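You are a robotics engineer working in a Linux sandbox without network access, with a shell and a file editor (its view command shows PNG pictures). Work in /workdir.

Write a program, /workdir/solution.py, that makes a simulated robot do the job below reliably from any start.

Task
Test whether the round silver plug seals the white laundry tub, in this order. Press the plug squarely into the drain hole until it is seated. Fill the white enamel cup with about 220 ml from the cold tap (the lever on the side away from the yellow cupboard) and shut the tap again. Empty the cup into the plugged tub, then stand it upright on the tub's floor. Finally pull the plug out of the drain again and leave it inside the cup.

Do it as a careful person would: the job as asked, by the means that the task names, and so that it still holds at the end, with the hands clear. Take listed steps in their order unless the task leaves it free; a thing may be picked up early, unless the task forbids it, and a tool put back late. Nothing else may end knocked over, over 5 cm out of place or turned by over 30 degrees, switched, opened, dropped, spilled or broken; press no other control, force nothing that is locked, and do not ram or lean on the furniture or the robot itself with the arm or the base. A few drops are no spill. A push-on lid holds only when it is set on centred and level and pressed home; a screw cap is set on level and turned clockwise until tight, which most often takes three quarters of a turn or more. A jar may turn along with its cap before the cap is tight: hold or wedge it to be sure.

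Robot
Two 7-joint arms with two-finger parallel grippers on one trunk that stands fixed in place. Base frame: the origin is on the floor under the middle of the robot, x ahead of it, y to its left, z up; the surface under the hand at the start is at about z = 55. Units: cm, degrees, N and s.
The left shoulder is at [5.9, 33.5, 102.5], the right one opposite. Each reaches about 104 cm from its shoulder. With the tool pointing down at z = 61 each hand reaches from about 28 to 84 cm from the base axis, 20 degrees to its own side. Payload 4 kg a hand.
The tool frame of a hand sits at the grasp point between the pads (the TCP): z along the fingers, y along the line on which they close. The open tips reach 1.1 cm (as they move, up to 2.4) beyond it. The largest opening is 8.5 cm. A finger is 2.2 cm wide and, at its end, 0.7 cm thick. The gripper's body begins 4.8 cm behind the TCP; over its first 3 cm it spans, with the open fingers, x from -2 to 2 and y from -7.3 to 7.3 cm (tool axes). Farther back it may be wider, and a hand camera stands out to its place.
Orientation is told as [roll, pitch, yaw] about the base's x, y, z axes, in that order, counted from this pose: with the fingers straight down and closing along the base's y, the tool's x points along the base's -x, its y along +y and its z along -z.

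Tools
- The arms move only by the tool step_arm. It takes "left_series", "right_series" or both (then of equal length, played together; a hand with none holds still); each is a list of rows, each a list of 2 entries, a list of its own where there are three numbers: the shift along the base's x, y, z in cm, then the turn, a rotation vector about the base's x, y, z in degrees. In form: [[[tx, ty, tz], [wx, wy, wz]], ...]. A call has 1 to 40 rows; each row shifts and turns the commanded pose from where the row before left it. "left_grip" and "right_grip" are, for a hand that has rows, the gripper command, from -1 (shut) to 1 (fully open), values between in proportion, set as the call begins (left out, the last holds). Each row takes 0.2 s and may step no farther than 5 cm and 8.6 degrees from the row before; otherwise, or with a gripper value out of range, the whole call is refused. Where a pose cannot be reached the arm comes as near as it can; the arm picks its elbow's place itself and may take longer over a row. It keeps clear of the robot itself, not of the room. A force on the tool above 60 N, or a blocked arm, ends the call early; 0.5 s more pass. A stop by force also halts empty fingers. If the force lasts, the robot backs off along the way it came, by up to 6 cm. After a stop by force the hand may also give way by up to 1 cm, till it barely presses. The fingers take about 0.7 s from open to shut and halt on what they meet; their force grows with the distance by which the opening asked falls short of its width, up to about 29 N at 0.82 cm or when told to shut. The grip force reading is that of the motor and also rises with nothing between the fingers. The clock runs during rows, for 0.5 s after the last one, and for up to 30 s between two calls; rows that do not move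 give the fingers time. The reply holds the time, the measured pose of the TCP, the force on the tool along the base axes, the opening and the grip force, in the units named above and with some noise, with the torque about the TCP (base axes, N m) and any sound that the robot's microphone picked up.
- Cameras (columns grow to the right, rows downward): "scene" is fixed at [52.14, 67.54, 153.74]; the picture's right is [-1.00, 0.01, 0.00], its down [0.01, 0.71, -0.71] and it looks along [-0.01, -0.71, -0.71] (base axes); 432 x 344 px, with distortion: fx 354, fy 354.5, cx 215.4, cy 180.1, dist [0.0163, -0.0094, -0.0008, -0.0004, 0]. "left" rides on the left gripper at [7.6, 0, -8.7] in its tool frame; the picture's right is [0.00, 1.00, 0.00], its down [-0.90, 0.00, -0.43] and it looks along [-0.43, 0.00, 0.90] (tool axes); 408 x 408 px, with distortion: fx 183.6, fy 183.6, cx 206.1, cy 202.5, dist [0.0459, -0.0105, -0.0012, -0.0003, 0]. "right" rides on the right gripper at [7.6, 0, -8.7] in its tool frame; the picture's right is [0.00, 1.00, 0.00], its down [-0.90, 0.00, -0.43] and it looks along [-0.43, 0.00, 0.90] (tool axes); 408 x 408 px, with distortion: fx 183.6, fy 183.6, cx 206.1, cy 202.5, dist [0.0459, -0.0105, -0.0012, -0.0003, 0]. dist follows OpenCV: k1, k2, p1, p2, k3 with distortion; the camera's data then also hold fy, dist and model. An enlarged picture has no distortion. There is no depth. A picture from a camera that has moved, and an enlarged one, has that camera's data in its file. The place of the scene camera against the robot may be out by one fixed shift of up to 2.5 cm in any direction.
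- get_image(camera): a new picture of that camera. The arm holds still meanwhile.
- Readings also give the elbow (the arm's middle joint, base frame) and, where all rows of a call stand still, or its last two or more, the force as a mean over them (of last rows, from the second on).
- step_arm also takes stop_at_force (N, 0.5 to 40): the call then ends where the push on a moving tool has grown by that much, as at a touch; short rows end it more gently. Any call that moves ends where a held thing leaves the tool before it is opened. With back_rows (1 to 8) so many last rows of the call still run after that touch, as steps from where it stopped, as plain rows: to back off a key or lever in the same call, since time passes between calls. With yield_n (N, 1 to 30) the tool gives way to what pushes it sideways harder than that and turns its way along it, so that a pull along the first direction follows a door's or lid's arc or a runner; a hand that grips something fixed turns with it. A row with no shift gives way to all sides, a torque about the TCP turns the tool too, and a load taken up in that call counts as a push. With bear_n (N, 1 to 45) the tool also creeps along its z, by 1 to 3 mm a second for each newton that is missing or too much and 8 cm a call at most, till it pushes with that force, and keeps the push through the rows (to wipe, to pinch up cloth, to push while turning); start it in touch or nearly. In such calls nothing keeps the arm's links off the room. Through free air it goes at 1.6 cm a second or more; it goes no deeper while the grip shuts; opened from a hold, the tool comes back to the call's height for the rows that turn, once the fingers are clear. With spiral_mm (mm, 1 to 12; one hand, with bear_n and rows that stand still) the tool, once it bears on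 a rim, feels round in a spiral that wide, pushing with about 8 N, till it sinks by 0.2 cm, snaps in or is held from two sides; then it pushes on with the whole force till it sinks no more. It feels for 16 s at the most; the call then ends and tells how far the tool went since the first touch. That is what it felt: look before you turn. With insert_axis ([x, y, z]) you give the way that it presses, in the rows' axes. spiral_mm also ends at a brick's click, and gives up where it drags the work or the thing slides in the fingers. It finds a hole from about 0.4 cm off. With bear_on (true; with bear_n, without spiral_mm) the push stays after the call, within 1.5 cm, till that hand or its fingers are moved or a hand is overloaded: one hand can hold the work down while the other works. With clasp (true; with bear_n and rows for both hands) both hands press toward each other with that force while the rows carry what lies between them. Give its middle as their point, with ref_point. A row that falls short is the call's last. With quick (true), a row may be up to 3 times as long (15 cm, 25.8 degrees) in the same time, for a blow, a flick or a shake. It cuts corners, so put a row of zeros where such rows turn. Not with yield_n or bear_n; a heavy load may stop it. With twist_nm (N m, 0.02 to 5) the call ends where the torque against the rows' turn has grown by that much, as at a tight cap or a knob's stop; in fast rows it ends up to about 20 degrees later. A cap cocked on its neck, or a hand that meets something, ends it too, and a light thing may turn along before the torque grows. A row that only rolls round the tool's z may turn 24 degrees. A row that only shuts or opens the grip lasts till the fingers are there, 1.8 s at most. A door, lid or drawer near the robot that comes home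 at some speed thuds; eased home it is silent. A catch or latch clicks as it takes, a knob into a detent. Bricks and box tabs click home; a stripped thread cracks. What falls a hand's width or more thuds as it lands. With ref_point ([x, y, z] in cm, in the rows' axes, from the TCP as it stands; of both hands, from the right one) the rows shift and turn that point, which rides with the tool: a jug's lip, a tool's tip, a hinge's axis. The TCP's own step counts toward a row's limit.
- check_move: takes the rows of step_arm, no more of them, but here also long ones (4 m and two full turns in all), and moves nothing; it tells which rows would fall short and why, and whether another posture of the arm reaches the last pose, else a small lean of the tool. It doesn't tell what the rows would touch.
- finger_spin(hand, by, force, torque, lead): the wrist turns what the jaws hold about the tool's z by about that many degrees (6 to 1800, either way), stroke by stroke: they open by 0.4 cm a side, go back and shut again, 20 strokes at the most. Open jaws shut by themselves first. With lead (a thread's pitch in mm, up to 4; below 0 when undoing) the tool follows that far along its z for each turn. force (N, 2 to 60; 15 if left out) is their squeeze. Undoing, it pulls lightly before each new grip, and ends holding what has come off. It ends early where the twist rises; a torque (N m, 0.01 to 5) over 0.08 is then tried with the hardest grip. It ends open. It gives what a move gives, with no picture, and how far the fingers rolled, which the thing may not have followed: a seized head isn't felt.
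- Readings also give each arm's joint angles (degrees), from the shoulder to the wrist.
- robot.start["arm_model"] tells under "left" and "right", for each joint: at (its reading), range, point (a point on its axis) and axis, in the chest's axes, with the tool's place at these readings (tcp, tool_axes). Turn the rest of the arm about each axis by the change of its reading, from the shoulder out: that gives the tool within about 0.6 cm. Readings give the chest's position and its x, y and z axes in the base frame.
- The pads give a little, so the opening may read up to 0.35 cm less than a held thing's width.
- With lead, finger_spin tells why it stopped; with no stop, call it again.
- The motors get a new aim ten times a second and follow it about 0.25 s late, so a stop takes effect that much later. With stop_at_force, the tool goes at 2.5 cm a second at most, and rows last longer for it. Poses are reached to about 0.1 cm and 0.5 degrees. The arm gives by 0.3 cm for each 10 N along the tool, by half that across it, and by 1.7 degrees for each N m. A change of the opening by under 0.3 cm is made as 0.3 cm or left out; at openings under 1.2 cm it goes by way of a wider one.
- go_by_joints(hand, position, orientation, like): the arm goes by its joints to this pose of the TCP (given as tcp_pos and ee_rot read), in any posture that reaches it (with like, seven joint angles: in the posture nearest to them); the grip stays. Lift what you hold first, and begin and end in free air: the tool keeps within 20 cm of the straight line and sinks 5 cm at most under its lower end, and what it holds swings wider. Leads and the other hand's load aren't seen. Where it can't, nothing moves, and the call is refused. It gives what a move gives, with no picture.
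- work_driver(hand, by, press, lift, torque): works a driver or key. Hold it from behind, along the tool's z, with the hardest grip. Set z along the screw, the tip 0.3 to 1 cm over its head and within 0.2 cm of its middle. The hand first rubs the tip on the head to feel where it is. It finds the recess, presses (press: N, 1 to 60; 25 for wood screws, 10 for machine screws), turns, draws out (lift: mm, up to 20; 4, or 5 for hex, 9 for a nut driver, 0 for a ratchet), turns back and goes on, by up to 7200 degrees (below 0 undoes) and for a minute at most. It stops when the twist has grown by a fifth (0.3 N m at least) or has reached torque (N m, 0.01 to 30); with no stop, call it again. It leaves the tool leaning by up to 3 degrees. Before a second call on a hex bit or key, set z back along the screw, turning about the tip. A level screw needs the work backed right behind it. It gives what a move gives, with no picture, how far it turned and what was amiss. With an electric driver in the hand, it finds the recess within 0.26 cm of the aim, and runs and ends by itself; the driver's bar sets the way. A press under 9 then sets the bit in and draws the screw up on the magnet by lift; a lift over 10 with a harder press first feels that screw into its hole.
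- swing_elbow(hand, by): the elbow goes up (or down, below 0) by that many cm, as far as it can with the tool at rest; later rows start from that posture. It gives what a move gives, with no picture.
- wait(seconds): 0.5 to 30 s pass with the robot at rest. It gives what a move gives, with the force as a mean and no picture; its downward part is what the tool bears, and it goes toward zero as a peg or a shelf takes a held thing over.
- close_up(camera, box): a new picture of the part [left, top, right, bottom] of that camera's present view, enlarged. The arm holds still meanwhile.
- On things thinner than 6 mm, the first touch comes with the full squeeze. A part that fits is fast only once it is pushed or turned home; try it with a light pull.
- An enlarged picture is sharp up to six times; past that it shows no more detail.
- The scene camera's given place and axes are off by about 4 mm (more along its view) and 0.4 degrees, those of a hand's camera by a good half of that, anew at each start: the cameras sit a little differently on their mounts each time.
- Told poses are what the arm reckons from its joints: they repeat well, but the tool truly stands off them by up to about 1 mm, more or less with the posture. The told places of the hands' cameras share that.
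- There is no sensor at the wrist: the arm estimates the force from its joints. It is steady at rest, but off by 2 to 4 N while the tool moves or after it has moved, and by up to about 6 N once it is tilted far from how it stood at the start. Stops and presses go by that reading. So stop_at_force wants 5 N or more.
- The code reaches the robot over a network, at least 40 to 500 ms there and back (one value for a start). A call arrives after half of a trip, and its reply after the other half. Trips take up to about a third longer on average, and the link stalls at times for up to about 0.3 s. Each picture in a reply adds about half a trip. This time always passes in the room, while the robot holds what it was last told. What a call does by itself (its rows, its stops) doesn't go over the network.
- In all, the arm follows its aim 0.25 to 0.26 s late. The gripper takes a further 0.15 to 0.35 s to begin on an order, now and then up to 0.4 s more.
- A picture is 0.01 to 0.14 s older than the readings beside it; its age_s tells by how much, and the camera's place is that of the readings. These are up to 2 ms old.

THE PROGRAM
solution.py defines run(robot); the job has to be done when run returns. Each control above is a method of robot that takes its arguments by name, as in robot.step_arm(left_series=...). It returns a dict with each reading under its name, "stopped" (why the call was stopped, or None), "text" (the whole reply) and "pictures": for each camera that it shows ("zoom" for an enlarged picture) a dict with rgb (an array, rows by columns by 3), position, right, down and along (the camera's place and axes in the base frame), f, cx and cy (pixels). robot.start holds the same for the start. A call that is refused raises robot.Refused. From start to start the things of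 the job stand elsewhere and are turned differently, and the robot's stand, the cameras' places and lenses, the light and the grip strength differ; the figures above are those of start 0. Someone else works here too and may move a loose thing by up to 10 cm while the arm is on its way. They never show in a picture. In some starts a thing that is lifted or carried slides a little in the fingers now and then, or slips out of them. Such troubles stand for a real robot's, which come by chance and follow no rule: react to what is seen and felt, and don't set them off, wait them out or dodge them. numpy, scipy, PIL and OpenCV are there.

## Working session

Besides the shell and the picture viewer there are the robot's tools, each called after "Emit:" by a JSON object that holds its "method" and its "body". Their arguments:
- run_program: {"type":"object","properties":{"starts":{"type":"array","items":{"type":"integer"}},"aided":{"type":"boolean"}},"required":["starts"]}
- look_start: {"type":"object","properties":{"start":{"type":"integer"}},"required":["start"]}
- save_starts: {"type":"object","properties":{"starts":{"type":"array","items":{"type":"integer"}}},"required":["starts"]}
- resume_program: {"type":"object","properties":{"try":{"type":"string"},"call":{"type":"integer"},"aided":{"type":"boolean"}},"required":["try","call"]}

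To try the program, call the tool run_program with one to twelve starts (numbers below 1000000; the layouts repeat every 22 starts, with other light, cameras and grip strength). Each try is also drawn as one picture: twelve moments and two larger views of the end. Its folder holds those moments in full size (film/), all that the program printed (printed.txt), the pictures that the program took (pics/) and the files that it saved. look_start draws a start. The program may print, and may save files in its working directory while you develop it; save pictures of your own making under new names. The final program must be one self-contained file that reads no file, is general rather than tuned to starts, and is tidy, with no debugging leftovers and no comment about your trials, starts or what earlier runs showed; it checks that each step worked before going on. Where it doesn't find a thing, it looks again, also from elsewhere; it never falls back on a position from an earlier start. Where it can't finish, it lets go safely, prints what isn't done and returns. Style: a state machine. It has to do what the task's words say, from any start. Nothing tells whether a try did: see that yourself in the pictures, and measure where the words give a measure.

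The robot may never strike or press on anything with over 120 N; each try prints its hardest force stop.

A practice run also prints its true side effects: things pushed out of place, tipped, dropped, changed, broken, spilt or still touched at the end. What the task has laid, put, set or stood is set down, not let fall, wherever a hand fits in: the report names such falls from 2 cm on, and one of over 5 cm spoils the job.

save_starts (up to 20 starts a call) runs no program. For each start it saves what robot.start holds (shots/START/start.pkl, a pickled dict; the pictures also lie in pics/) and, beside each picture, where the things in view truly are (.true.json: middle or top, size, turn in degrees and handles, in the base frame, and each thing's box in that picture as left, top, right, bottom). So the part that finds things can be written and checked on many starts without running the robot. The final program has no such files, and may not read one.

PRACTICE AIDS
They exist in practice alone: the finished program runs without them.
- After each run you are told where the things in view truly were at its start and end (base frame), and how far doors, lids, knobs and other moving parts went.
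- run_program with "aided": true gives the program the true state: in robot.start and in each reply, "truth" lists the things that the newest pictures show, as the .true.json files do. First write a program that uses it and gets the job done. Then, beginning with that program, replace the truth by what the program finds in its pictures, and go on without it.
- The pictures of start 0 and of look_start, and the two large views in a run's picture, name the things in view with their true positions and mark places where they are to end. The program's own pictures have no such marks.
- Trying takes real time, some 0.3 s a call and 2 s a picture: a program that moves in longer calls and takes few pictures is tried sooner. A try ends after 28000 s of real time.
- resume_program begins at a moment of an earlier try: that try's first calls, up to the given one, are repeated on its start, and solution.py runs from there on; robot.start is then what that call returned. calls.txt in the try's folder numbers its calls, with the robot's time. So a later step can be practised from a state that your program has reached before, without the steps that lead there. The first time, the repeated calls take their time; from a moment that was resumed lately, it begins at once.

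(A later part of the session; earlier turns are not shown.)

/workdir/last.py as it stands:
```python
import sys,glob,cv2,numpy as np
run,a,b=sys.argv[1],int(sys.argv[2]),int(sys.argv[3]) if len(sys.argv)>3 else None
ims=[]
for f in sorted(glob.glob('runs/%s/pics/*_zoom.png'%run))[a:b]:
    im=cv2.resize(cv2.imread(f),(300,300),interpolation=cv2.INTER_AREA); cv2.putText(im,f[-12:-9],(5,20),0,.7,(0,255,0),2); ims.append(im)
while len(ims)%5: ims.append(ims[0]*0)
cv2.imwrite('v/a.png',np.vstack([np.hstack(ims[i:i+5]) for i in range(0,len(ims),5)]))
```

```bash
cd /workdir && sed -n 420,800p solution.py
```

```text
    mix = rng.choice([0, 1, 0.3, 0.5, 0.7], (700, 1))
    spread = rng.uniform(5, 45, (700, 1)) * [1, 1, 1, 1, 1.5, 1.2, 1.5]
    nodes = np.clip(start + mix * (goal - start) + spread * rng.normal(size=(700, 7)), arm.low + 10, arm.high - 10)
    nodes = np.vstack([ends, nodes[gaps(nodes) > np.minimum(4.5, allowed.min() + 2)][:200]])
    length = joint_distance(nodes[:, None], nodes) + 10
    checked = np.zeros(length.shape, bool)
    for _ in range(900):
        before = dijkstra(length, indices=0, return_predecessors=True)[1]
        if before[1] < 0:
            return None
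        chain = [1]
        while chain[-1]:
            chain.append(before[chain[-1]])
        for a, b in zip(chain, chain[1:]):
            if not checked[a, b]:
                checked[a, b] = checked[b, a] = True
                if not free(np.linspace(nodes[a], nodes[b], int(length[a, b] / 2.5))).all():
                    length[a, b] = length[b, a] = 0
                    break
        else:
            return nodes[chain[::-1]]
    return None


# ---------------------------------------------------------------- the robot

def other(hand):
    return HANDS[1 - HANDS.index(hand)]


class Body:
    """The robot's controls and readings in the tub's frame, and its planned movements."""

    def __init__(self, robot):
        self.robot, self.readings = robot, dict(robot.start)
        self.rng = np.random.default_rng(0)
        self.rest = {}
        self.set_frame(Frame())

    def set_frame(self, frame):
        start = self.robot.start
        self.frame = frame
        self.arms = {hand: Arm(start["arm_model"][hand], start["chest position"], start["chest axes"], frame)
                     for hand in HANDS}

    def call(self, control, **arguments):
        try:
            reply = getattr(self.robot, control)(**arguments)
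        except self.robot.Refused as refusal:
            raise Setback(f"{control} was refused: {refusal}") from None
        self.readings.update(reply)
        return reply

    def tcp(self, hand):
        return self.frame.from_base(np.array(self.readings[hand + "_tcp_pos"]))

    def axes(self, hand):
        turned = Rotation.from_euler("xyz", self.readings[hand + "_ee_rot"], degrees=True).as_matrix()
        return self.frame.axes.T @ turned @ FINGERS_DOWN

    def posture(self, hand):
        return np.array(self.readings[hand + "_joint angles"], float)

    def width(self, hand):
        return self.readings[hand + "_width"]

    def force(self, hand):
        return np.array(self.readings[hand + "_wrist_force"]) @ self.frame.axes

    def clock(self):
        return self.readings["clock"]

    def picture(self, hand, points):
        """A picture from a hand's camera, enlarged so that these points just fit in."""
        lens = self.robot.start["pictures"][hand]
        size = len(lens["rgb"])
        seen = (points - self.tcp(hand) - self.axes(hand) @ CAMERA) @ self.axes(hand) @ CAMERA_AXES.T
        pixels = np.clip(lens["f"] * seen[:, :2] / np.maximum(seen[:, 2:], 1) + [lens["cx"], lens["cy"]], 0, size)
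        half = np.clip(np.ptp(pixels, axis=0).max() / 2 + 3, size / 12, size / 2)
        middle = np.clip((pixels.min(0) + pixels.max(0)) / 2, half, size - half)
        box = [int(edge) for edge in (*(middle - half), *(middle + half))]
        return Picture(self.call("close_up", camera=hand, box=box)["pictures"]["zoom"], self.frame)

    def wait(self, seconds):
        self.call("wait", seconds=float(np.clip(seconds, 0.5, 30)))

    def grip(self, hand, width):
        """Drives the fingers to this opening; 0 squeezes with all force."""
        command = min(width / 4.25 - 1, 1.0)
        self.call("step_arm", **{hand + "_series": [[[0, 0, 0], [0, 0, 0]]] * 3, hand + "_grip": command})

    def step(self, hand, shifts, turns, **options):
        """Runs rows given in the tub's frame; tells why they were stopped, if they were."""
        rows = np.stack([shifts, turns], 1) @ self.frame.axes.T
        for first in range(0, len(rows), 40):
            stopped = self.call("step_arm", **{hand + "_series": rows[first:first + 40].tolist()}, **options)["stopped"]
            if stopped:
                return stopped
        return None

    def nudge(self, hand, shift, cm=1.0, **options):
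        count = int(np.linalg.norm(shift) / cm) + 1
        return self.step(hand, np.tile(np.divide(shift, count), (count, 1)), np.zeros((count, 3)), **options)

    def bear(self, hand, way, newtons):
        """Pushes that way with this force for a moment."""
        still = np.zeros((12, 3))
        self.step(hand, still, still, bear_n=newtons, insert_axis=(self.frame.axes @ way).tolist())

    def press(self, hand, newtons):
        """Presses straight down, giving way sideways as the arm bends, and comes back along the
        same steps so as not to drag anything. Tells whether the force was reached."""
        rest, push, steps = self.force(hand), np.zeros(3), []
        while push[2] < newtons and len(steps) < 9:
            steps.append(0.08 * level(push) - np.clip((newtons - push[2]) / 15, 0.2, 0.6) * UP)
            self.nudge(hand, steps[-1], cm=0.3)
            push = self.force(hand) - rest
        self.step(hand, np.repeat(steps[::-1], 2, 0) / -2, np.zeros((2 * len(steps), 3)))
        return push[2] >= newtons

    def follow(self, hand, keys, cm=2.0, degrees=5.0, **options):
        """Goes from where the hand is through these key poses, and checks that it has arrived."""
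        path = between(np.atleast_2d(keys), cm, degrees)[0]
        points = np.vstack([self.tcp(hand), path[:, :3]])
        axes = np.concatenate([[self.axes(hand)], attitude(path)])
        shifts = np.diff(points, axis=0)
        turns = np.degrees(Rotation.from_matrix(axes[1:] @ np.swapaxes(axes[:-1], 1, 2)).as_rotvec())
        parts = np.ceil(np.maximum(np.linalg.norm(shifts, axis=1) / cm, np.linalg.norm(turns, axis=1) / degrees) - 0.01)
        parts = np.maximum(parts, 1).astype(int)
        stopped = self.step(hand, *(np.repeat(rows / parts[:, None], parts, 0) for rows in (shifts, turns)), **options)
        if stopped or np.linalg.norm(self.tcp(hand) - points[-1]) > 1.5:
            raise Setback(f"the {hand} hand did not get through: {stopped or 'it fell short'}")

    def withdraw(self, hand):
        """Draws a hand back and up, away from whatever lies at its fingers, as far as there is room."""
        tcp, tool = self.tcp(hand), self.axes(hand)
        ways = np.array([9 * UP, 6 * UP - 4 * tool[:, 2], 2 * UP - 8 * tool[:, 2], -8 * tool[:, 2]])
        path = tcp + ways[:, None] * np.linspace(0.1, 1, 10)[:, None]
        gaps = Room(self.frame).gap(placed(hand_shape(self.width(hand)), path, tool)).min(2)
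        best = (np.minimum(gaps, 2).sum(1) + 5 * np.minimum(gaps.min(1), 0.5)).argmax()
        self.nudge(hand, ways[best] * np.cumprod(gaps[best] > min(gaps[best, 0], 0.5) - 0.2).mean(), stop_at_force=15)

    def travel(self, hand, goal, things):
        """Takes an arm to a posture by its joints, round everything; tells whether there is a way."""
        arm, beside = self.arms[hand], other(hand)
        room = Room(self.frame, [*things, self.arms[beside].body(self.posture(beside), self.width(beside))])
        stops = route(arm, room, hand_shape(self.width(hand)), self.posture(hand), goal, self.rng)
        if stops is None:
            return False
        for a, b in zip(stops, stops[1:]):
            count = int(np.ceil(joint_distance(a, b) / 35))
            for posture in np.linspace(a, b, count + 1)[1:]:
                tcp, tool = (value[0] for value in arm.forward(posture)[:2])
                angles = Rotation.from_matrix(self.frame.axes @ tool @ FINGERS_DOWN).as_euler("xyz", degrees=True)
                reply = self.call("go_by_joints", hand=hand, position=self.frame.to_base(tcp).tolist(),
                                  orientation=angles.tolist(), like=posture.tolist())
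                if reply["stopped"] or joint_distance(self.posture(hand), posture) > 20:
                    raise Setback(f"the {hand} arm did not get through: {reply['stopped'] or 'it went astray'}")
        return True

    def rest_posture(self, hand):
        """A posture drawn back toward the shoulder, out of the other arm's way."""
        if hand not in self.rest:
            wanted = np.array([22.0, 38.0 if hand == "left" else -38.0, 112.0])
            offset = self.rng.normal(0, 5, (300, 3))
            keys = [pose(self.frame.from_base(wanted + offset), self.rng.uniform(-180, 180, 300), 0, 0)]
            options = Options(keys, np.linalg.norm(offset, axis=1) / 5, 3.0)
            ways = best_ways(self.arms[hand], Room(self.frame), options, self.posture(hand), self.rng)
            self.rest[hand] = ways[0][2] if ways else self.posture(hand)
        return self.rest[hand]

    def park(self, hand, things):
        goal = self.rest_posture(hand)
        if joint_distance(self.posture(hand), goal) > 15 and not self.travel(hand, goal, things):
            raise Setback(f"there is no free way to draw the {hand} arm back")

    def engage(self, options, things, aims=(), busy=None, water=False):
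        """Picks the best hand and option, parks the other arm and travels to the first key pose.
        `things` stay in the way throughout, `aims` until then. With `busy`, a hand and the balls
        of the room that its arm needs, that arm stays where it is."""
        ways, rooms = [], {}
        if options.load is not None:
            options.load[:, 3] -= np.maximum(0.5 - Room(self.frame, things).gap(options.load, headroom=4), 0)
        for hand in [other(busy[0])] if busy else HANDS:
            beside = busy[1] if busy else self.arms[other(hand)].body(self.rest_posture(other(hand)), 4.0)
            rooms[hand] = Room(self.frame, [*things, beside], water)
            found = best_ways(self.arms[hand], rooms[hand], options, self.posture(hand), self.rng)
            ways += [(*way, hand) for way in found]
        for _, row, posture, hand in sorted(ways, key=lambda way: way[0]):
            if not busy:
                self.park(other(hand), [*things, *aims])
            if abs(self.width(hand) - options.width) > 0.3:
                self.grip(hand, options.width)
            if self.travel(hand, posture, [*things, *aims]) and np.isfinite(
                    rehearse(self.arms[hand], rooms[hand], options, [row], self.posture(hand)[None])[0]):
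                return hand, options.keys[row].copy()
        raise NoWay("no free way was found")


# ---------------------------------------------------------------- the movements of the job

WAYS = 12000            # options drawn for each movement
PLUG_OPENING, CUP_OPENING, LEVER_OPENING = 3.8, 3.0, 4.0
RIGHTING_LIFT = 6.0     # room under a fallen thing while it is turned
LEVER_ANGLE = 7.2       # opens the tap to a thin, straight stream


def scatter(rng, low, high):
    return rng.uniform(low, high, (WAYS,) + np.shape(low))


def at_height(poses, z):
    out = np.array(poses, float)
    out[..., 2] = z
    return out


def path_length(keys):
    return sum(np.linalg.norm((b - a)[:, :3], axis=1) for a, b in zip(keys, keys[1:]))


def view_options(rng, room, target, distances, slants, spread, earlier=(), hiding=()):
    """Poses from which a hand's camera sees `spread` cm round the target, clear of its own fingers. As far
    as can be, they look past the `hiding` things and lie well away from the `earlier` places of a camera."""
    distance, slant = scatter(rng, *distances), scatter(rng, *slants)
    line = attitude(pose(target, scatter(rng, -180, 180), slant, scatter(rng, -180, 180)))
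    axes, camera = line @ turn([0, 7, 0]), target - line[..., 2] * distance[:, None]
    part = np.linspace(0.12, 1, 12)[:, None] * (distance / (distance + 1.25 * spread))[:, None, None]
    sight = balls(camera[:, None] + (target - camera)[:, None] * part, spread * part[..., 0])
    cost = 2 * crowding(distances[1] - distance, 15)
    cost += sum(8 * crowding(np.linalg.norm(camera - place, axis=1), 20) for place in earlier)
    cost += 10 * np.maximum(0.5 - Room(room.frame, hiding).gap(sight, headroom=100).min(1), 0)
    cost[room.gap(sight, headroom=100).min(1) < 0.5] = np.inf
    return Options([pose_of(camera - axes @ CAMERA, axes)], cost, 1.5)


def knob_grasps(rng, room, foot, leans, depth, clearance=CLEARANCE):
    """Grasps on the plug's knob at which the open hand is clear of the room."""
    heading, lean, roll = scatter(rng, -180, 180), scatter(rng, *leans), rng.choice([0, 180], WAYS)
    height = KNOB_Z - scatter(rng, 0, 0.3) * (lean > 55)
    grasp = backed(pose(foot + height[:, None] * UP, heading, lean, roll), depth)
    free = room.gap(placed(hand_shape(PLUG_OPENING), grasp[:, :3], attitude(grasp)), headroom=4).min(1) > clearance
    if not free.any():
        raise NoWay("there is no room for the fingers at the plug")
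    return rng.choice(grasp[free], WAYS)


def view_slant(poses):
    """How far from straight down a hand's camera looks at what lies ahead of the fingers."""
    return np.abs(poses[:, 4] + 22 * np.cos(np.radians(poses[:, 5])))


def plug_options(rng, room, foot, goal, leans, clearance):
    """Keys: look, grasp, lifted, drawn out, two on the way, over the goal, set down, look."""
    grasp, lift = knob_grasps(rng, room, foot, leans, 1.6, clearance), scatter(rng, 0.1, 1.0)
    lifted = shifted(grasp, lift[:, None] * UP)
    down = shifted(grasp, goal - foot)
    down[:, 3] += rng.normal(0, 50, WAYS).clip(-110, 110)
    over = shifted(down, 5 * UP)
    rise, drawn = rng.choice([0, 0.3, 2, 10], WAYS), scatter(rng, 0, 7) * (foot[2] > RIM)
    out = shifted(lifted, rise[:, None] * UP - bearing(grasp[:, 3]) * drawn[:, None])
    high, low = (0.7 * grasp + 0.3 * down), (0.2 * grasp + 0.8 * down)
    if foot[2] > down[0, 2] + 10:
        high[:, :3] = np.c_[scatter(rng, [0, -17], [12, 17]), out[:, 2]]
        low[:, :3] = high[:, :3] * [0.5, 0.8, 0] + scatter(rng, FLOOR + 12, FLOOR + 20)[:, None] * UP
    else:
        high, low = out, at_height(over, np.maximum(out[:, 2], over[:, 2]))
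    keys = [backed(grasp, 11), grasp, lifted, out, high, low, over, down, backed(down, 11)]
    cost = (grasp[:, 4] / 35) ** 2 + (view_slant(grasp) / 60) ** 2 + path_length(keys) / 40
    cost += np.abs(down[:, 3] - grasp[:, 3]) / 120 + (rise < 1) + 4 * crowding(lift, 0.8)
    return Options(keys, cost, PLUG_OPENING, plug_shape(foot), 1, 7, clearance)


def press_options(rng, foot):
    """Keys: over the knob, and on it with the shut finger tips."""
    lean = scatter(rng, 0, 10) * (scatter(rng, 0, 1) < 0.5)
    on = backed(pose(foot + PLUG_HEIGHT * UP, scatter(rng, -180, 180), lean, rng.choice([0, 180], WAYS)), pad_reach(0))
    return Options([shifted(on, 10 * UP), on], lean / 3, 0.0)


def stow_options(rng, room, foot, cup_foot):
    """Keys: look, grasp, lifted, over the cup."""
    grasp = knob_grasps(rng, room, foot, (0, 4), 1.9)
    lifted = shifted(grasp, (CUP_HEIGHT + 1.5) * UP)
    over = shifted(lifted, level(cup_foot - foot))
    over[:, 3] += rng.normal(0, 20, WAYS)
    cost = grasp[:, 4] / 4 + np.abs(over[:, 3] - grasp[:, 3]) / 120
    return Options([backed(grasp, 11), grasp, lifted, over], cost, PLUG_OPENING, plug_shape(foot), 1, 3)


def wall_grasps(rng, foot, handle, leans):
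    """Grasps astride the cup's wall, the side of the cup that each takes, and what each costs.
    The part of the pads that is under the rim is centred where the wall runs along them."""
    side, lean = scatter(rng, -180, 180), scatter(rng, *leans)
    heading = side + rng.choice([-90, 90], WAYS)
    slope = np.radians(lean)
    depth = 3.55 * np.cos(slope) - 0.95 * np.sin(slope)
    ahead = 0.5 * depth * np.tan(slope)
    tips = foot + (WALL_R - 0.2 - 0.4 * np.sin(slope))[:, None] * bearing(side) + ahead[:, None] * bearing(heading)
    tips[:, 2] += CUP_HEIGHT - depth
    grasp = backed(pose(tips, heading, lean, rng.choice([0, 180], WAYS)), pad_reach(1))
    off_handle = np.abs(wrapped(side - handle))
    cost = 4 * crowding(off_handle, 130) + (view_slant(grasp) / 60) ** 2
    return grasp, side, np.where(off_handle < 55 + lean / 3, np.inf, cost)


def moved_round(grasp, foot, goal, angle):
    """The grasp on a thing that has been taken from `foot` to `goal` and turned by `angle`."""
    out = grasp.copy()
    out[:, :3] = goal + Rotation.from_rotvec(np.radians(angle)[:, None] * UP).apply(grasp[:, :3] - foot)
    out[:, 3] += angle
    return out


def above(grasp):
    return shifted(backed(grasp, 4), 6 * UP)


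def landing(foot, grasp, down):
    """Where a thing that is grasped at `foot` stands when the hand is at `down`."""
    return down[:3] + turn((down[3] - grasp[3]) * UP) @ (foot - grasp[:3])


def standing_room(rng, shoulder):
    """Places for the cup beside the drain, and a cost for those that upright fingers hardly reach."""
    places = DRAIN + scatter(rng, 11.5, 16)[:, None] * bearing(scatter(rng, 50, 310))
    return places, 10 * crowding(70 - np.linalg.norm(level(places - shoulder), axis=1), 10)


def carry_options(rng, foot, handle, goal, dislike, height):
    """Keys: look, over the wall, grasp, lifted, on the way, over the goal, set down, clear, look."""
    grasp, _, cost = wall_grasps(rng, foot, handle, (0, 30))
    angle = rng.normal(0, 60, WAYS).clip(-150, 150)
    down = moved_round(grasp, foot, goal, angle)
    lift = scatter(rng, height, height + 1.5)[:, None] * UP
    way = shifted((grasp + down) / 2, lift + level(rng.normal(0, 5, (WAYS, 3))))
    keys = [above(grasp), shifted(grasp, 4.5 * UP), grasp, shifted(grasp, lift), way,
            shifted(down, lift), down, shifted(down, 4.5 * UP), above(down)]
    cost += (grasp[:, 4] / 25) ** 2 + path_length(keys) / 30 + np.abs(angle) / 150 + dislike
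    return Options(keys, cost + handle_cost(goal, handle + angle), CUP_OPENING, cup_shape(foot, handle), 2, 6)


def handle_cost(foot, handle):
    """The cost of a handle that points toward the drain."""
    toward_drain = np.degrees(np.arctan2(-foot[..., 1], -foot[..., 0]))
    return 6 * crowding(np.abs(wrapped(handle - toward_drain)), 110)


def pour_options(rng, foot, handle, goal, dislike):
    """Keys: look, over the wall, grasp, lifted, ready, tipped, ready, over the goal, set down, clear, look.
    The cup is taken with leaning fingers, so that half a roll of the hand tips it past level."""
    grasp, side, cost = wall_grasps(rng, foot, handle, (36, 44))
    angle = rng.normal(0, 35, WAYS)
    place = scatter(rng, [-14, -16, FLOOR + 2], [12, 16, FLOOR + 25])
    ready = moved_round(grasp, foot, place, angle)
    tipped = ready.copy()
    tipped[:, 4] = 115 - grasp[:, 4]
    tipped[:, 5] += 180 * np.sign(np.sin(np.radians(side - grasp[:, 3])))
    turned = angle + rng.normal(0, 25, WAYS)
    down = moved_round(grasp, foot, goal, turned)
    lift = 4.5 * UP
    keys = [above(grasp), shifted(grasp, lift), grasp, shifted(grasp, lift), ready, tipped, ready,
            shifted(down, 6.5 * UP), down, shifted(down, lift), above(down)]
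    cost += (place[:, 2] - FLOOR) / 8 + path_length(keys) / 60 + handle_cost(goal, handle + turned) / 2 + dislike
    return Options(keys, cost, CUP_OPENING, cup_shape(foot, handle), 2, 8)


def righting_options(rng, thing, lie, tilt, grasp, opening, shape):
    """Keys: look, near, grasp, lifted, turned to the new tilt, set down, near, look.
    The grasps and the thing's shape are given for it upright at the origin. Where it is not
    stood up, it is laid down so that a leaning hand can come at it next time."""
    def grasp_at(foot, axes):
        return pose_of(foot + (axes @ grasp[:, :3, None])[..., 0], axes @ attitude(grasp))

    foot, axes = thing.frames(lie, thing.tilt)
    any_side = turn(scatter(rng, -180, 180)[:, None] * UP * (thing.tilt == 180))
    goal, laid = scatter(rng, [-17, -17, 0], [11, 17, 0]), tilt > 80
    outward = np.degrees(np.arctan2(goal[:, 1], goal[:, 0] + 6))
    goal[:, 2] = outward + 180 * laid + scatter(rng, -25, 25)
    up, down = grasp_at(foot, any_side @ axes), grasp_at(*thing.frames(goal, tilt))
    swing = wrapped(down[:, 3] - up[:, 3])
```

```bash
cd /workdir && sed -n 800,1180p solution.py
```

```text
    swing = wrapped(down[:, 3] - up[:, 3])
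    twist = wrapped(down[:, 5] - up[:, 5] - swing)
    down[:, 3], down[:, 5] = up[:, 3] + swing, up[:, 5] + swing + twist
    keys = [backed(up, 10), backed(up, 5), up, shifted(up, RIGHTING_LIFT * UP),
            shifted(down, RIGHTING_LIFT * UP), down, backed(down, 5), backed(down, 10)]
    cost = (up[:, 4] ** 2 + down[:, 4] ** 2) / 50 ** 2 + (np.abs(twist) + np.abs(outward)) / 120 + tilt / 20
    cost[(np.linalg.norm(level(goal), axis=1) < 9) | (laid & (np.abs(outward) > 70))] = np.inf
    return Options(keys, cost, opening, placed(shape, foot, axes), 2, 5)


def cup_righting(rng, thing, lie, upright):
    """The lying cup is taken by its wall, well above its handle, which rests on the floor on either side."""
    grasp, side, _ = wall_grasps(rng, np.zeros(3), 0, (35, 56))
    grasp = rng.choice(grasp[(np.abs(side) > 100) & (np.abs(wrapped(grasp[:, 3])) < 60)], WAYS)
    shape = np.vstack([cup_shape(np.zeros(3), handle) for handle in (-55, 55)])
    return righting_options(rng, thing, lie, 0 if upright else thing.tilt, grasp, CUP_OPENING, shape)


def plug_righting(rng, thing, lie, upright):
    """The overturned plug is taken across its disc and set on its edge, from where it tips on to its face."""
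    lean, tilt = scatter(rng, 85, 130 if upright else 170), scatter(rng, 30, 60) if upright else FALLEN_PLUG.tilt
    grasp = backed(pose(0.35 * UP, rng.normal(0, 22, WAYS), lean, rng.choice([0, 180], WAYS)), 0.6)
    disc = balls(ring(PLUG_R - 1.2, 10) + 0.6 * UP, 0.3)    # small enough to be clear of the floor at any tilt
    return righting_options(rng, thing, lie, tilt, grasp, 8.5, disc)


def lever_options(rng):
    """Keys: look, and grasp on the cold lever from the front."""
    heading, lean = scatter(rng, -12, 32), scatter(rng, 55, 92)
    grasp = backed(pose(COLD_LEVER, heading, lean, rng.choice([0, 180], WAYS)), scatter(rng, 0.6, 1.2)[:, None])
    return Options([backed(grasp, 8), grasp], (heading / 25) ** 2 + ((lean - 80) / 30) ** 2, LEVER_OPENING)


# ---------------------------------------------------------------- seeing

def dashes(corners, spacing):
    """An outline: short dashes (n, 2, 3) along the line through these corners."""
    corners = np.asarray(corners, float)
    length = np.r_[0, np.cumsum(np.linalg.norm(np.diff(corners, axis=0), axis=1))]
    at = np.arange(spacing / 2, length[-1], spacing)[:, None] + [0, 0.01]
    return np.stack([np.interp(at, length, corners[:, axis]) for axis in range(3)], -1)


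def hoop(radius, height, count=30):
    """The outline of a level circle."""
    return radius * bearing(np.arange(count)[:, None] * 360.0 / count + [0, 0.5]) + height * UP


def oblong(front, back, half, height, spacing):
    corners = (back, -half), (back, half), (front, half), (front, -half), (back, -half)
    return dashes([(x, y, height) for x, y in corners], spacing)


class Round:
    """A round thing: its circles as (radius, height), and the least score at which it counts as seen."""

    def __init__(self, name, circles, least, navy=False):
        self.name, self.least, self.navy = name, least, navy
        self.outline = np.array([hoop(*circle) for circle in circles])
        self.radius, self.height = np.max(circles, 0)

    def score(self, picture, feet, cm, near):
        """How well it shows, upright, at each of these places. A navy bead lies between its circles."""
        outlines = self.outline + feet[:, None, None, None]
        circles = picture.match(outlines, cm, near).mean(2)
        if self.navy:
            return (circles.mean(1) + picture.navy(outlines[..., 0, :].mean(1), cm, near).mean(1)) / 2
        return (2 * circles.mean(1) + circles.min(1)) / 3


class Fallen(Round):
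    """A round thing that has tipped over and rests on the lowest of its edges (radius, height), its axis at
    `tilt` from upright. Its lie is (x, y, heading): the middle of its first circle, and where its top points."""

    def __init__(self, name, circles, least, edges, tilt, navy=False):
        super().__init__(name, circles, least, navy)
        self.circles, self.edges, self.tilt = np.array(circles), np.array(edges), tilt

    def frames(self, lies, tilt):
        """Its foot and its axes at each of these lies, with this tilt."""
        axes = turn(lies[..., 2:] * UP) @ turn(np.multiply.outer(tilt, [0, 1, 0]))
        lowest = (axes[..., 2:, ::2] @ self.edges.T).min(-1)
        return level(lies - self.circles[0, 1] * axes[..., 2]) + (FLOOR - lowest) * UP, axes

    def score(self, picture, lies, cm, near):
        """How well it shows at each of these lies; an end that faces away shows only its near half."""
        feet, axes = self.frames(lies, self.tilt)
        outlines = feet[:, None, None, None] + self.outline @ np.swapaxes(axes, 1, 2)[:, None, None]
        eye = np.einsum("ni,nij->nj", picture.position - feet, axes)[:, None, None]
        points, (radius, height) = self.outline[:, :, 0], self.circles.T[..., None]
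        shown = (eye[..., 2] - height) * (height - 1) > 0
        shown = shown | ((level(eye) * points).sum(-1) > radius ** 2) | (not self.navy)
        found = picture.match(outlines, cm, near)
        if self.navy:
            found[:, 0] = (found[:, 0] + picture.navy(outlines[:, 0, :, 0], cm, near)) / 2
        return ((found * shown).sum(2) / (shown.sum(2) + 1)).mean(1)


FLANGE = Round("drain", [(FLANGE_R, 0.0)], 0.3)
OPEN_DRAIN = Round("drain", [(2.05, 0.08), (3.05, 0.0), (FLANGE_R, 0.0)], 0.48)
PLUG = Round("plug", [(PLUG_R, 0.3), (2.72, 0.62), (0.95, 2.3)], 0.24)
CUP = Round("cup", [(BEAD_R - 0.18, CUP_HEIGHT - 0.15), (BEAD_R + 0.09, CUP_HEIGHT - 0.05)], 0.35, navy=True)
FALLEN_PLUG, PLUG_ON_KNOB = (Fallen("plug", [(3.35, 0.0), (PLUG_R, 0.25), (0.5, 0.6)], 0.37,
                                    [(PLUG_R, 0.6), (0.0, PLUG_HEIGHT)], tilt) for tilt in (139, 180))
FALLEN_CUP = Fallen("cup", [(BEAD_R, CUP_HEIGHT - 0.1), (4.0, 0.15)], 0.45, [(4.0, 0.15)], 88, navy=True)
HANDLE_LINE = dashes([(4.7, 0, 7.2), (5.5, 0, 7.25), (6.4, 0, 6.8), (7.05, 0, 6.0), (7.1, 0, 5.1)], 0.15)
TUB_OUTLINE = np.vstack([oblong(-27.7, 32.0, 28.0, DECK, 6), oblong(-26.8, 20.2, 27.1, DECK, 6),
                         oblong(-25.2, 18.7, 25.7, FLOOR, 12), hoop(FLANGE_R, FLOOR, 12)])


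class Picture:
    """A picture with its camera placed in a frame."""

    def __init__(self, data, frame):
        self.data, self.rgb = data, data["rgb"].astype(np.float32)
        self.position = frame.from_base(np.array(data["position"], float))
        self.axes = np.array([data["right"], data["down"], data["along"]], float) @ frame.axes
        self.light = cv2.GaussianBlur(np.sqrt(self.rgb.mean(2) + 5), (0, 0), 0.9)
        self.edges, self.smeared = self.thin_edges(), {}

    def thin_edges(self):
        """The edges, without those of soft shadows, as complex numbers of twice their angle."""
        gx, gy = (np.int16(100 * cv2.Sobel(self.light, cv2.CV_32F, *order)) for order in ((1, 0), (0, 1)))
        slope = np.hypot(gx, gy)
        grain = np.median(slope) + 8
        thin = cv2.Canny(gx, gy, 2 * grain, 3.5 * grain, L2gradient=True) > 0
        sharp = slope > 1.25 * np.minimum(cv2.GaussianBlur(slope, (0, 0), 2.5), 12 * grain)
        return (thin & sharp) * np.exp(2j * np.arctan2(gy, gx))

    def pixels(self, points):
        seen = (points - self.position) @ self.axes.T
        depth = np.maximum(seen[..., 2], 1e-3)
        x, y = np.clip(seen[..., 0] / depth, -1.8, 1.8), np.clip(seen[..., 1] / depth, -1.8, 1.8)
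        if "dist" in self.data:
            k1, k2, p1, p2, k3 = self.data["dist"]
            square = x * x + y * y
            scale = 1 + square * (k1 + square * (k2 + square * k3))
            x, y = (x * scale + 2 * p1 * x * y + p2 * (square + 2 * x * x),
                    y * scale + p1 * (square + 2 * y * y) + 2 * p2 * x * y)
        lens = self.data
        return np.stack([lens["f"] * x + lens["cx"], lens.get("fy", lens["f"]) * y + lens["cy"]], -1)

    def sample(self, image, points):
        """Values of a one-channel image of this picture where these points show."""
        pixels = self.pixels(points)
        return ndimage.map_coordinates(image, [pixels[..., 1], pixels[..., 0]], order=1)

    def size(self, cm, near):
        """The size in pixels, at least about one, of a length at the point `near`."""
        return max(0.8, round(4 * cm * self.data["f"] / np.linalg.norm(near - self.position)) / 4)

    def match(self, outlines, cm, near):
        """For each dash of these outlines: up to 1 where an edge runs along it, within about `cm`."""
        blur = self.size(cm, near)
        if ("edges", blur) not in self.smeared:
            field = ndimage.gaussian_filter(self.edges, blur) * blur * 2.5
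            self.smeared["edges", blur] = field / np.maximum(np.abs(field), 1)
        pixels = self.pixels(outlines)
        way = (pixels[..., 1, :] - pixels[..., 0, :]) @ [1, 1j]
        found = ndimage.map_coordinates(self.smeared["edges", blur], [pixels[..., 0, 1], pixels[..., 0, 0]], order=1)
        return -(found * way.conj() / (way + 1e-12)).real

    def navy(self, points, cm, near):
        """For each point: about 1 where it lies within `cm` of a thin navy line."""
        blur = self.size(cm, near)
        if ("navy", blur) not in self.smeared:
            green, blue = (cv2.GaussianBlur(self.rgb[..., k], (0, 0), 0.7) + 15 for k in (1, 2))
            tint = np.log(blue / green)
            line = np.clip((tint - np.median(tint) - 0.02) / 0.08, 0, 1)
            gain = np.hypot(1, 2.5 * blur / self.size(0.3, near))
            self.smeared["navy", blur] = gain * cv2.GaussianBlur(line, (0, 0), blur)
        return np.minimum(self.sample(self.smeared["navy", blur], points), 1.5)


def search(score, middle, reach, step, finest, count):
    """The values round `middle` at which `score(values, cm)` peaks, with their scores, the best
    first: a grid with this step for each value, then finer and finer grids round its peaks."""
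    def grid(reach, step):
        ticks = [np.arange(-round(r / s), round(r / s) + 1) * s for r, s in zip(reach, step)]
        return np.stack(np.meshgrid(*ticks, indexing="ij"), -1)

    step = np.array(step, float)
    values = middle + grid(reach, step)
    flat = values.reshape(-1, len(step))
    scores = [score(part, max(0.6 * step[0], finest)) for part in np.array_split(flat, len(flat) // 2000 + 1)]
    scores = np.concatenate(scores).reshape(values.shape[:-1])
    peaks = np.flatnonzero(scores >= ndimage.maximum_filter(scores, 3))
    found = []
    for best in flat[peaks[np.argsort(-scores.flat[peaks])[:count]]]:
        for size in 0.6 ** np.arange(1, 3 + np.log(finest / step[0]) / np.log(0.6)):
            tried = best + grid(step * size, step * size).reshape(-1, len(step))
            best = tried[score(tried, max(0.6 * size * step[0], finest)).argmax()]
        found.append((best, score(best[None], finest)[0]))
    return sorted(found, key=lambda pair: -pair[1])


def spun(points, angles):
    """Points (m, k, 3) turned about z by each of these angles."""
    return np.einsum("nij,mkj->nmki", turn(angles[:, None] * UP), points)


def tub_in(pictures, middle, reach, step):
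    """The tub's x, y and angle in the pictures' frame, and its score."""
    def score(values, cm):
        outlines = spun(TUB_OUTLINE, values[:, 2]) + level(values)[:, None, None]
        return sum(picture.match(outlines, cm, level(middle) + DECK * UP).mean(1) for picture in pictures)

    return search(score, middle, reach, (step, step, 2 * step), 0.25, 12)[0]


def standing(picture, thing, guess, reach):
    """Places within `reach` (x, y) of the guess where an upright thing may stand, with their scores."""
    def score(values, cm):
        return thing.score(picture, np.insert(values, 2, guess[2], 1), cm, guess)

    step = 0.2 if max(reach) < 4 else 0.4
    found = search(score, guess[:2], reach, (step, step), 0.04, 8)
    return [(np.append(place, guess[2]), quality) for place, quality in found]


def drain_is_open(picture):
    return spot(picture, OPEN_DRAIN, DRAIN, DRIFT) is not None


def spot(picture, thing, guess, reach=2.5):
    """The foot of an upright thing near the guess, or None. An open drain is not taken for the plug."""
    foot, quality = standing(picture, thing, guess, (reach, reach))[0]
    if quality < thing.least or (thing is PLUG and apart(foot, DRAIN) < 3 and drain_is_open(picture)):
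        return None
    return foot


def lying(picture, thing, guess, reach):
    """Lies within `reach` (x, y, heading) of the guess that a fallen thing may have, with their scores.
    An open drain is not taken for it."""
    def score(lies, cm):
        return thing.score(picture, lies, cm, level(guess) + FLOOR * UP) * (np.hypot(*lies.T[:2]) >= off_drain)

    step, off_drain = 0.3 if reach[0] < 4 else 0.8, 2.5 * drain_is_open(picture)
    return search(score, guess, reach, (step, step, 18 * step), 0.05, 12)


def held_plug_in(picture, foot):
    """The foot of the held plug: it is expected at `foot`, but may have slid in the fingers."""
    def score(slides, cm):
        unlikely = np.linalg.norm(slides / [10, 10, 12], axis=1) + 0.3 * np.maximum(slides[:, 2], 0)
        return PLUG.score(picture, foot + slides, cm, foot) - unlikely

    slide, quality = search(score, -0.6 * UP, (1.2, 1.2, 1.2), (0.2, 0.2, 0.3), 0.05, 6)[0]
    return foot + slide if quality > 0.6 * PLUG.least else foot


def handle_in(picture, foot):
    """Which way the handle of the upright cup points, and by how much that beats any other way.
    The handle is a white strip with an edge along both sides."""
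    angles = np.arange(0.0, 360.0, 1.5)
    left, middle, right = (spun(HANDLE_LINE + [0, y, 0], angles) + foot for y in (0.63, 0, -0.63))
    rays = middle[:, :, 0] - picture.position
    at_rim = picture.position + rays * (foot[2] + CUP_HEIGHT - picture.position[2]) / rays[..., 2:]
    shown = np.linalg.norm(level(at_rim - foot), axis=-1) > BEAD_R + 0.3
    light = picture.sample(picture.light, middle[:, :, 0])
    weight = shown * np.clip((light / np.median(light) - 0.8) / 0.17, 0, 1) / (shown.sum(1, keepdims=True) + 4)
    sides = np.array([(np.maximum(picture.match(side, 0.12, foot), 0) * weight).sum(1) for side in (left, right)])
    scores = sides.min(0) + 0.3 * sides.max(0)
    best = angles[scores.argmax()]
    return best, scores.max() - scores[np.abs(wrapped(angles - best)) > 25].max()


def water_volume(picture, foot):
    """The ml in the upright cup, from the height of the water's blue-green edge on the far inner wall."""
    far = np.degrees(np.arctan2(*(foot - picture.position)[1::-1]))
    heights = np.arange(-0.3, CUP_HEIGHT - CUP_BOTTOM - 0.5, 0.05)
    wall = foot + BORE_R * bearing(far + np.arange(-50, 51, 2.0)) + (CUP_BOTTOM + heights)[:, None, None] * UP
    red, green, blue = np.moveaxis(picture.rgb + 3, -1, 0)
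    tint = np.median(picture.sample(np.log((green + blue) / (2 * red)), wall), 1)
    step = np.convolve(tint, np.r_[-np.ones(6), 0, np.ones(6)] / 6, "valid")
    if step.max() < 0.03:
        return 0.0
    return max(0.0, np.pi * BORE_R ** 2 * heights[6 + step.argmax()])


# ---------------------------------------------------------------- the job

GUARD = 10              # N at which a hand stops on its way in to a thing
ATTEMPTS = 10           # setbacks that one state may have
KNOB_GRIP, DISC_GRIP, CUP_GRIP = (1.6, 2.4), (6.0, 7.2), (0.55, 1.5)    # openings of fingers that hold well
# Views: the ranges of the distance and of the slant from straight down, and the spread that has to show.
LEVEL_VIEW, DRAIN_VIEW, RIM_VIEW = ((26, 60), (30, 46), 4.5), ((28, 50), (0, 25), 4.5), ((28, 50), (0, 10), 4.5)
# Where things may stand: the middle, the reach in x and y, and the view.
FLOOR_AREA = np.array([-3.0, 0.0, FLOOR]), (19, 22), ((48, 60), (0, 14), 12)
DECK_AREAS = [(np.array([26.0, y, DECK]), (6, 14), ((28, 42), (10, 35), 10)) for y in (14, -14)]
AFTER_SETBACK = {"empty_cup": "check_plug"}
STEPS = [("plug the drain", ("find_tub", "survey", "place_plug", "press_plug")),
         ("fill the cup", ("place_cup", "fill_cup")),
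         ("empty the cup into the plugged tub and stand it up", ("check_plug", "empty_cup", "check_cup")),
         ("leave the plug in the cup, with the hands clear", ("stow_plug", "clear_hands"))]


def around(foot, radius, height):
    return foot + np.vstack([ring(radius, 12), ring(radius, 12) + height * UP])


def distinct(found, count):
    """The best places that are not one and the same, out of those found."""
    places = []
    for place, _ in found:
        if all(apart(place, better) > 2.5 for better in places):
            places.append(place)
    return places[:count]


class Hold:
    """A thing in a hand, and the key poses that the hand has gone through since the grasp."""

    def __init__(self, body, hand, thing, opening, narrowest, grasp):
        self.body, self.hand, self.thing, self.opening, self.narrowest = body, hand, thing, opening, narrowest
        self.trail, self.offset = [grasp], np.zeros(3)

    @property
    def foot(self):
        return self.body.tcp(self.hand) + self.body.axes(self.hand) @ self.offset

    @foot.setter
    def foot(self, foot):
        self.offset = (foot - self.body.tcp(self.hand)) @ self.body.axes(self.hand)


class Job:
    """The state machine: each state is a method that does one step, checks it and names the next."""

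    def __init__(self, robot):
        self.body = Body(robot)
        self.rng = self.body.rng
        self.overview = robot.start["pictures"]
        self.plug = self.cup = None         # where their feet stand, while that is known
        self.handle = 0.0                   # which way the cup's handle points
        self.plug_hint = DECK_AREAS[0][0]   # where the search for the plug begins
        self.viewpoints = deque(maxlen=2)
        self.pours = 0                      # how often the cup has been tipped since it was filled
        self.plugs_turn = False             # whether the plug was the last thing moved to make room
        self.hold = None
        self.reaching = None                # a hand whose fingers are among the things

    # ---- looking

    def plug_balls(self):
        return [] if self.plug is None else [plug_shape(self.plug), balls(self.plug + np.outer([1.7, 3], UP), 1.2)]

    def cup_balls(self):
        return [] if self.cup is None else [cup_shape(self.cup, self.handle)]

    def things(self):
        return self.plug_balls() + self.cup_balls()

    def room(self, things=()):
        return Room(self.body.frame, things)

    def take_view(self, target, view, hiding=()):
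        """Takes a hand's camera to a new place from which it sees the target; gives that hand."""
        body = self.body
        options = view_options(self.rng, self.room(), target, *view, self.viewpoints, hiding)
        hand = body.engage(options, self.things())[0]
        self.viewpoints.append(body.tcp(hand) + body.axes(hand) @ CAMERA)
        return hand

    def close_look(self, hand, thing, guess):
        return self.body.picture(hand, around(guess, thing.radius + 3.5, thing.height))

    def see(self, hand, thing, guess):
        return spot(self.close_look(hand, thing, guess), thing, guess)

    def look_over(self, area, thing):
        """Takes a picture of an area from a new place; gives the hand and the picture."""
        middle, reach, view = area
        hand = self.take_view(middle, view)
        wide, long = np.add(reach, 5)
        corners = middle + [(x, y, z) for x in (-wide, wide) for y in (-long, long) for z in (0, thing.height)]
        return hand, self.body.picture(hand, corners)

    def seek(self, thing, area):
        """Looks over an area, then closely at what is most like the thing."""
```

```bash
cd /workdir && python3 last.py 056_start271 -20 100 && cp v/a.png v/a1.png && python3 last.py 056_start276 5 15 && cp v/a.png v/a2.png && python3 last.py 056_start281 5 15 && cp v/a.png v/a3.png && python3 last.py 056_start276 -15 100 && cp v/a.png v/a4.png && tail -75 runs/056_start271/calls.txt | cut -c1-160 | head -40
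```

```text
134 325.0 s step_arm
135 328.1 s step_arm
136 328.3 s close_up
137 333.3 s wait
138 333.5 s close_up
139 336.4 s step_arm
140 338.7 s step_arm
141 341.8 s go_by_joints
142 344.3 s go_by_joints
143 346.2 s step_arm
144 348.3 s go_by_joints
145 351.1 s go_by_joints
146 351.3 s close_up
147 357.3 s step_arm
148 359.8 s go_by_joints
149 362.0 s go_by_joints
150 364.4 s go_by_joints
151 364.7 s close_up
152 369.7 s step_arm
153 371.6 s step_arm
154 374.0 s step_arm
155 376.0 s step_arm
156 380.4 s step_arm
157 382.6 s step_arm
158 385.8 s go_by_joints
159 389.1 s go_by_joints
160 389.3 s close_up
161 389.9 s close_up
162 394.3 s go_by_joints
163 398.1 s go_by_joints
164 398.3 s close_up
165 402.7 s step_arm
166 405.4 s go_by_joints
167 408.2 s go_by_joints
168 408.5 s close_up
169 413.6 s step_arm
170 415.5 s step_arm
171 417.4 s step_arm
172 421.2 s step_arm
173 429.9 s step_arm
```

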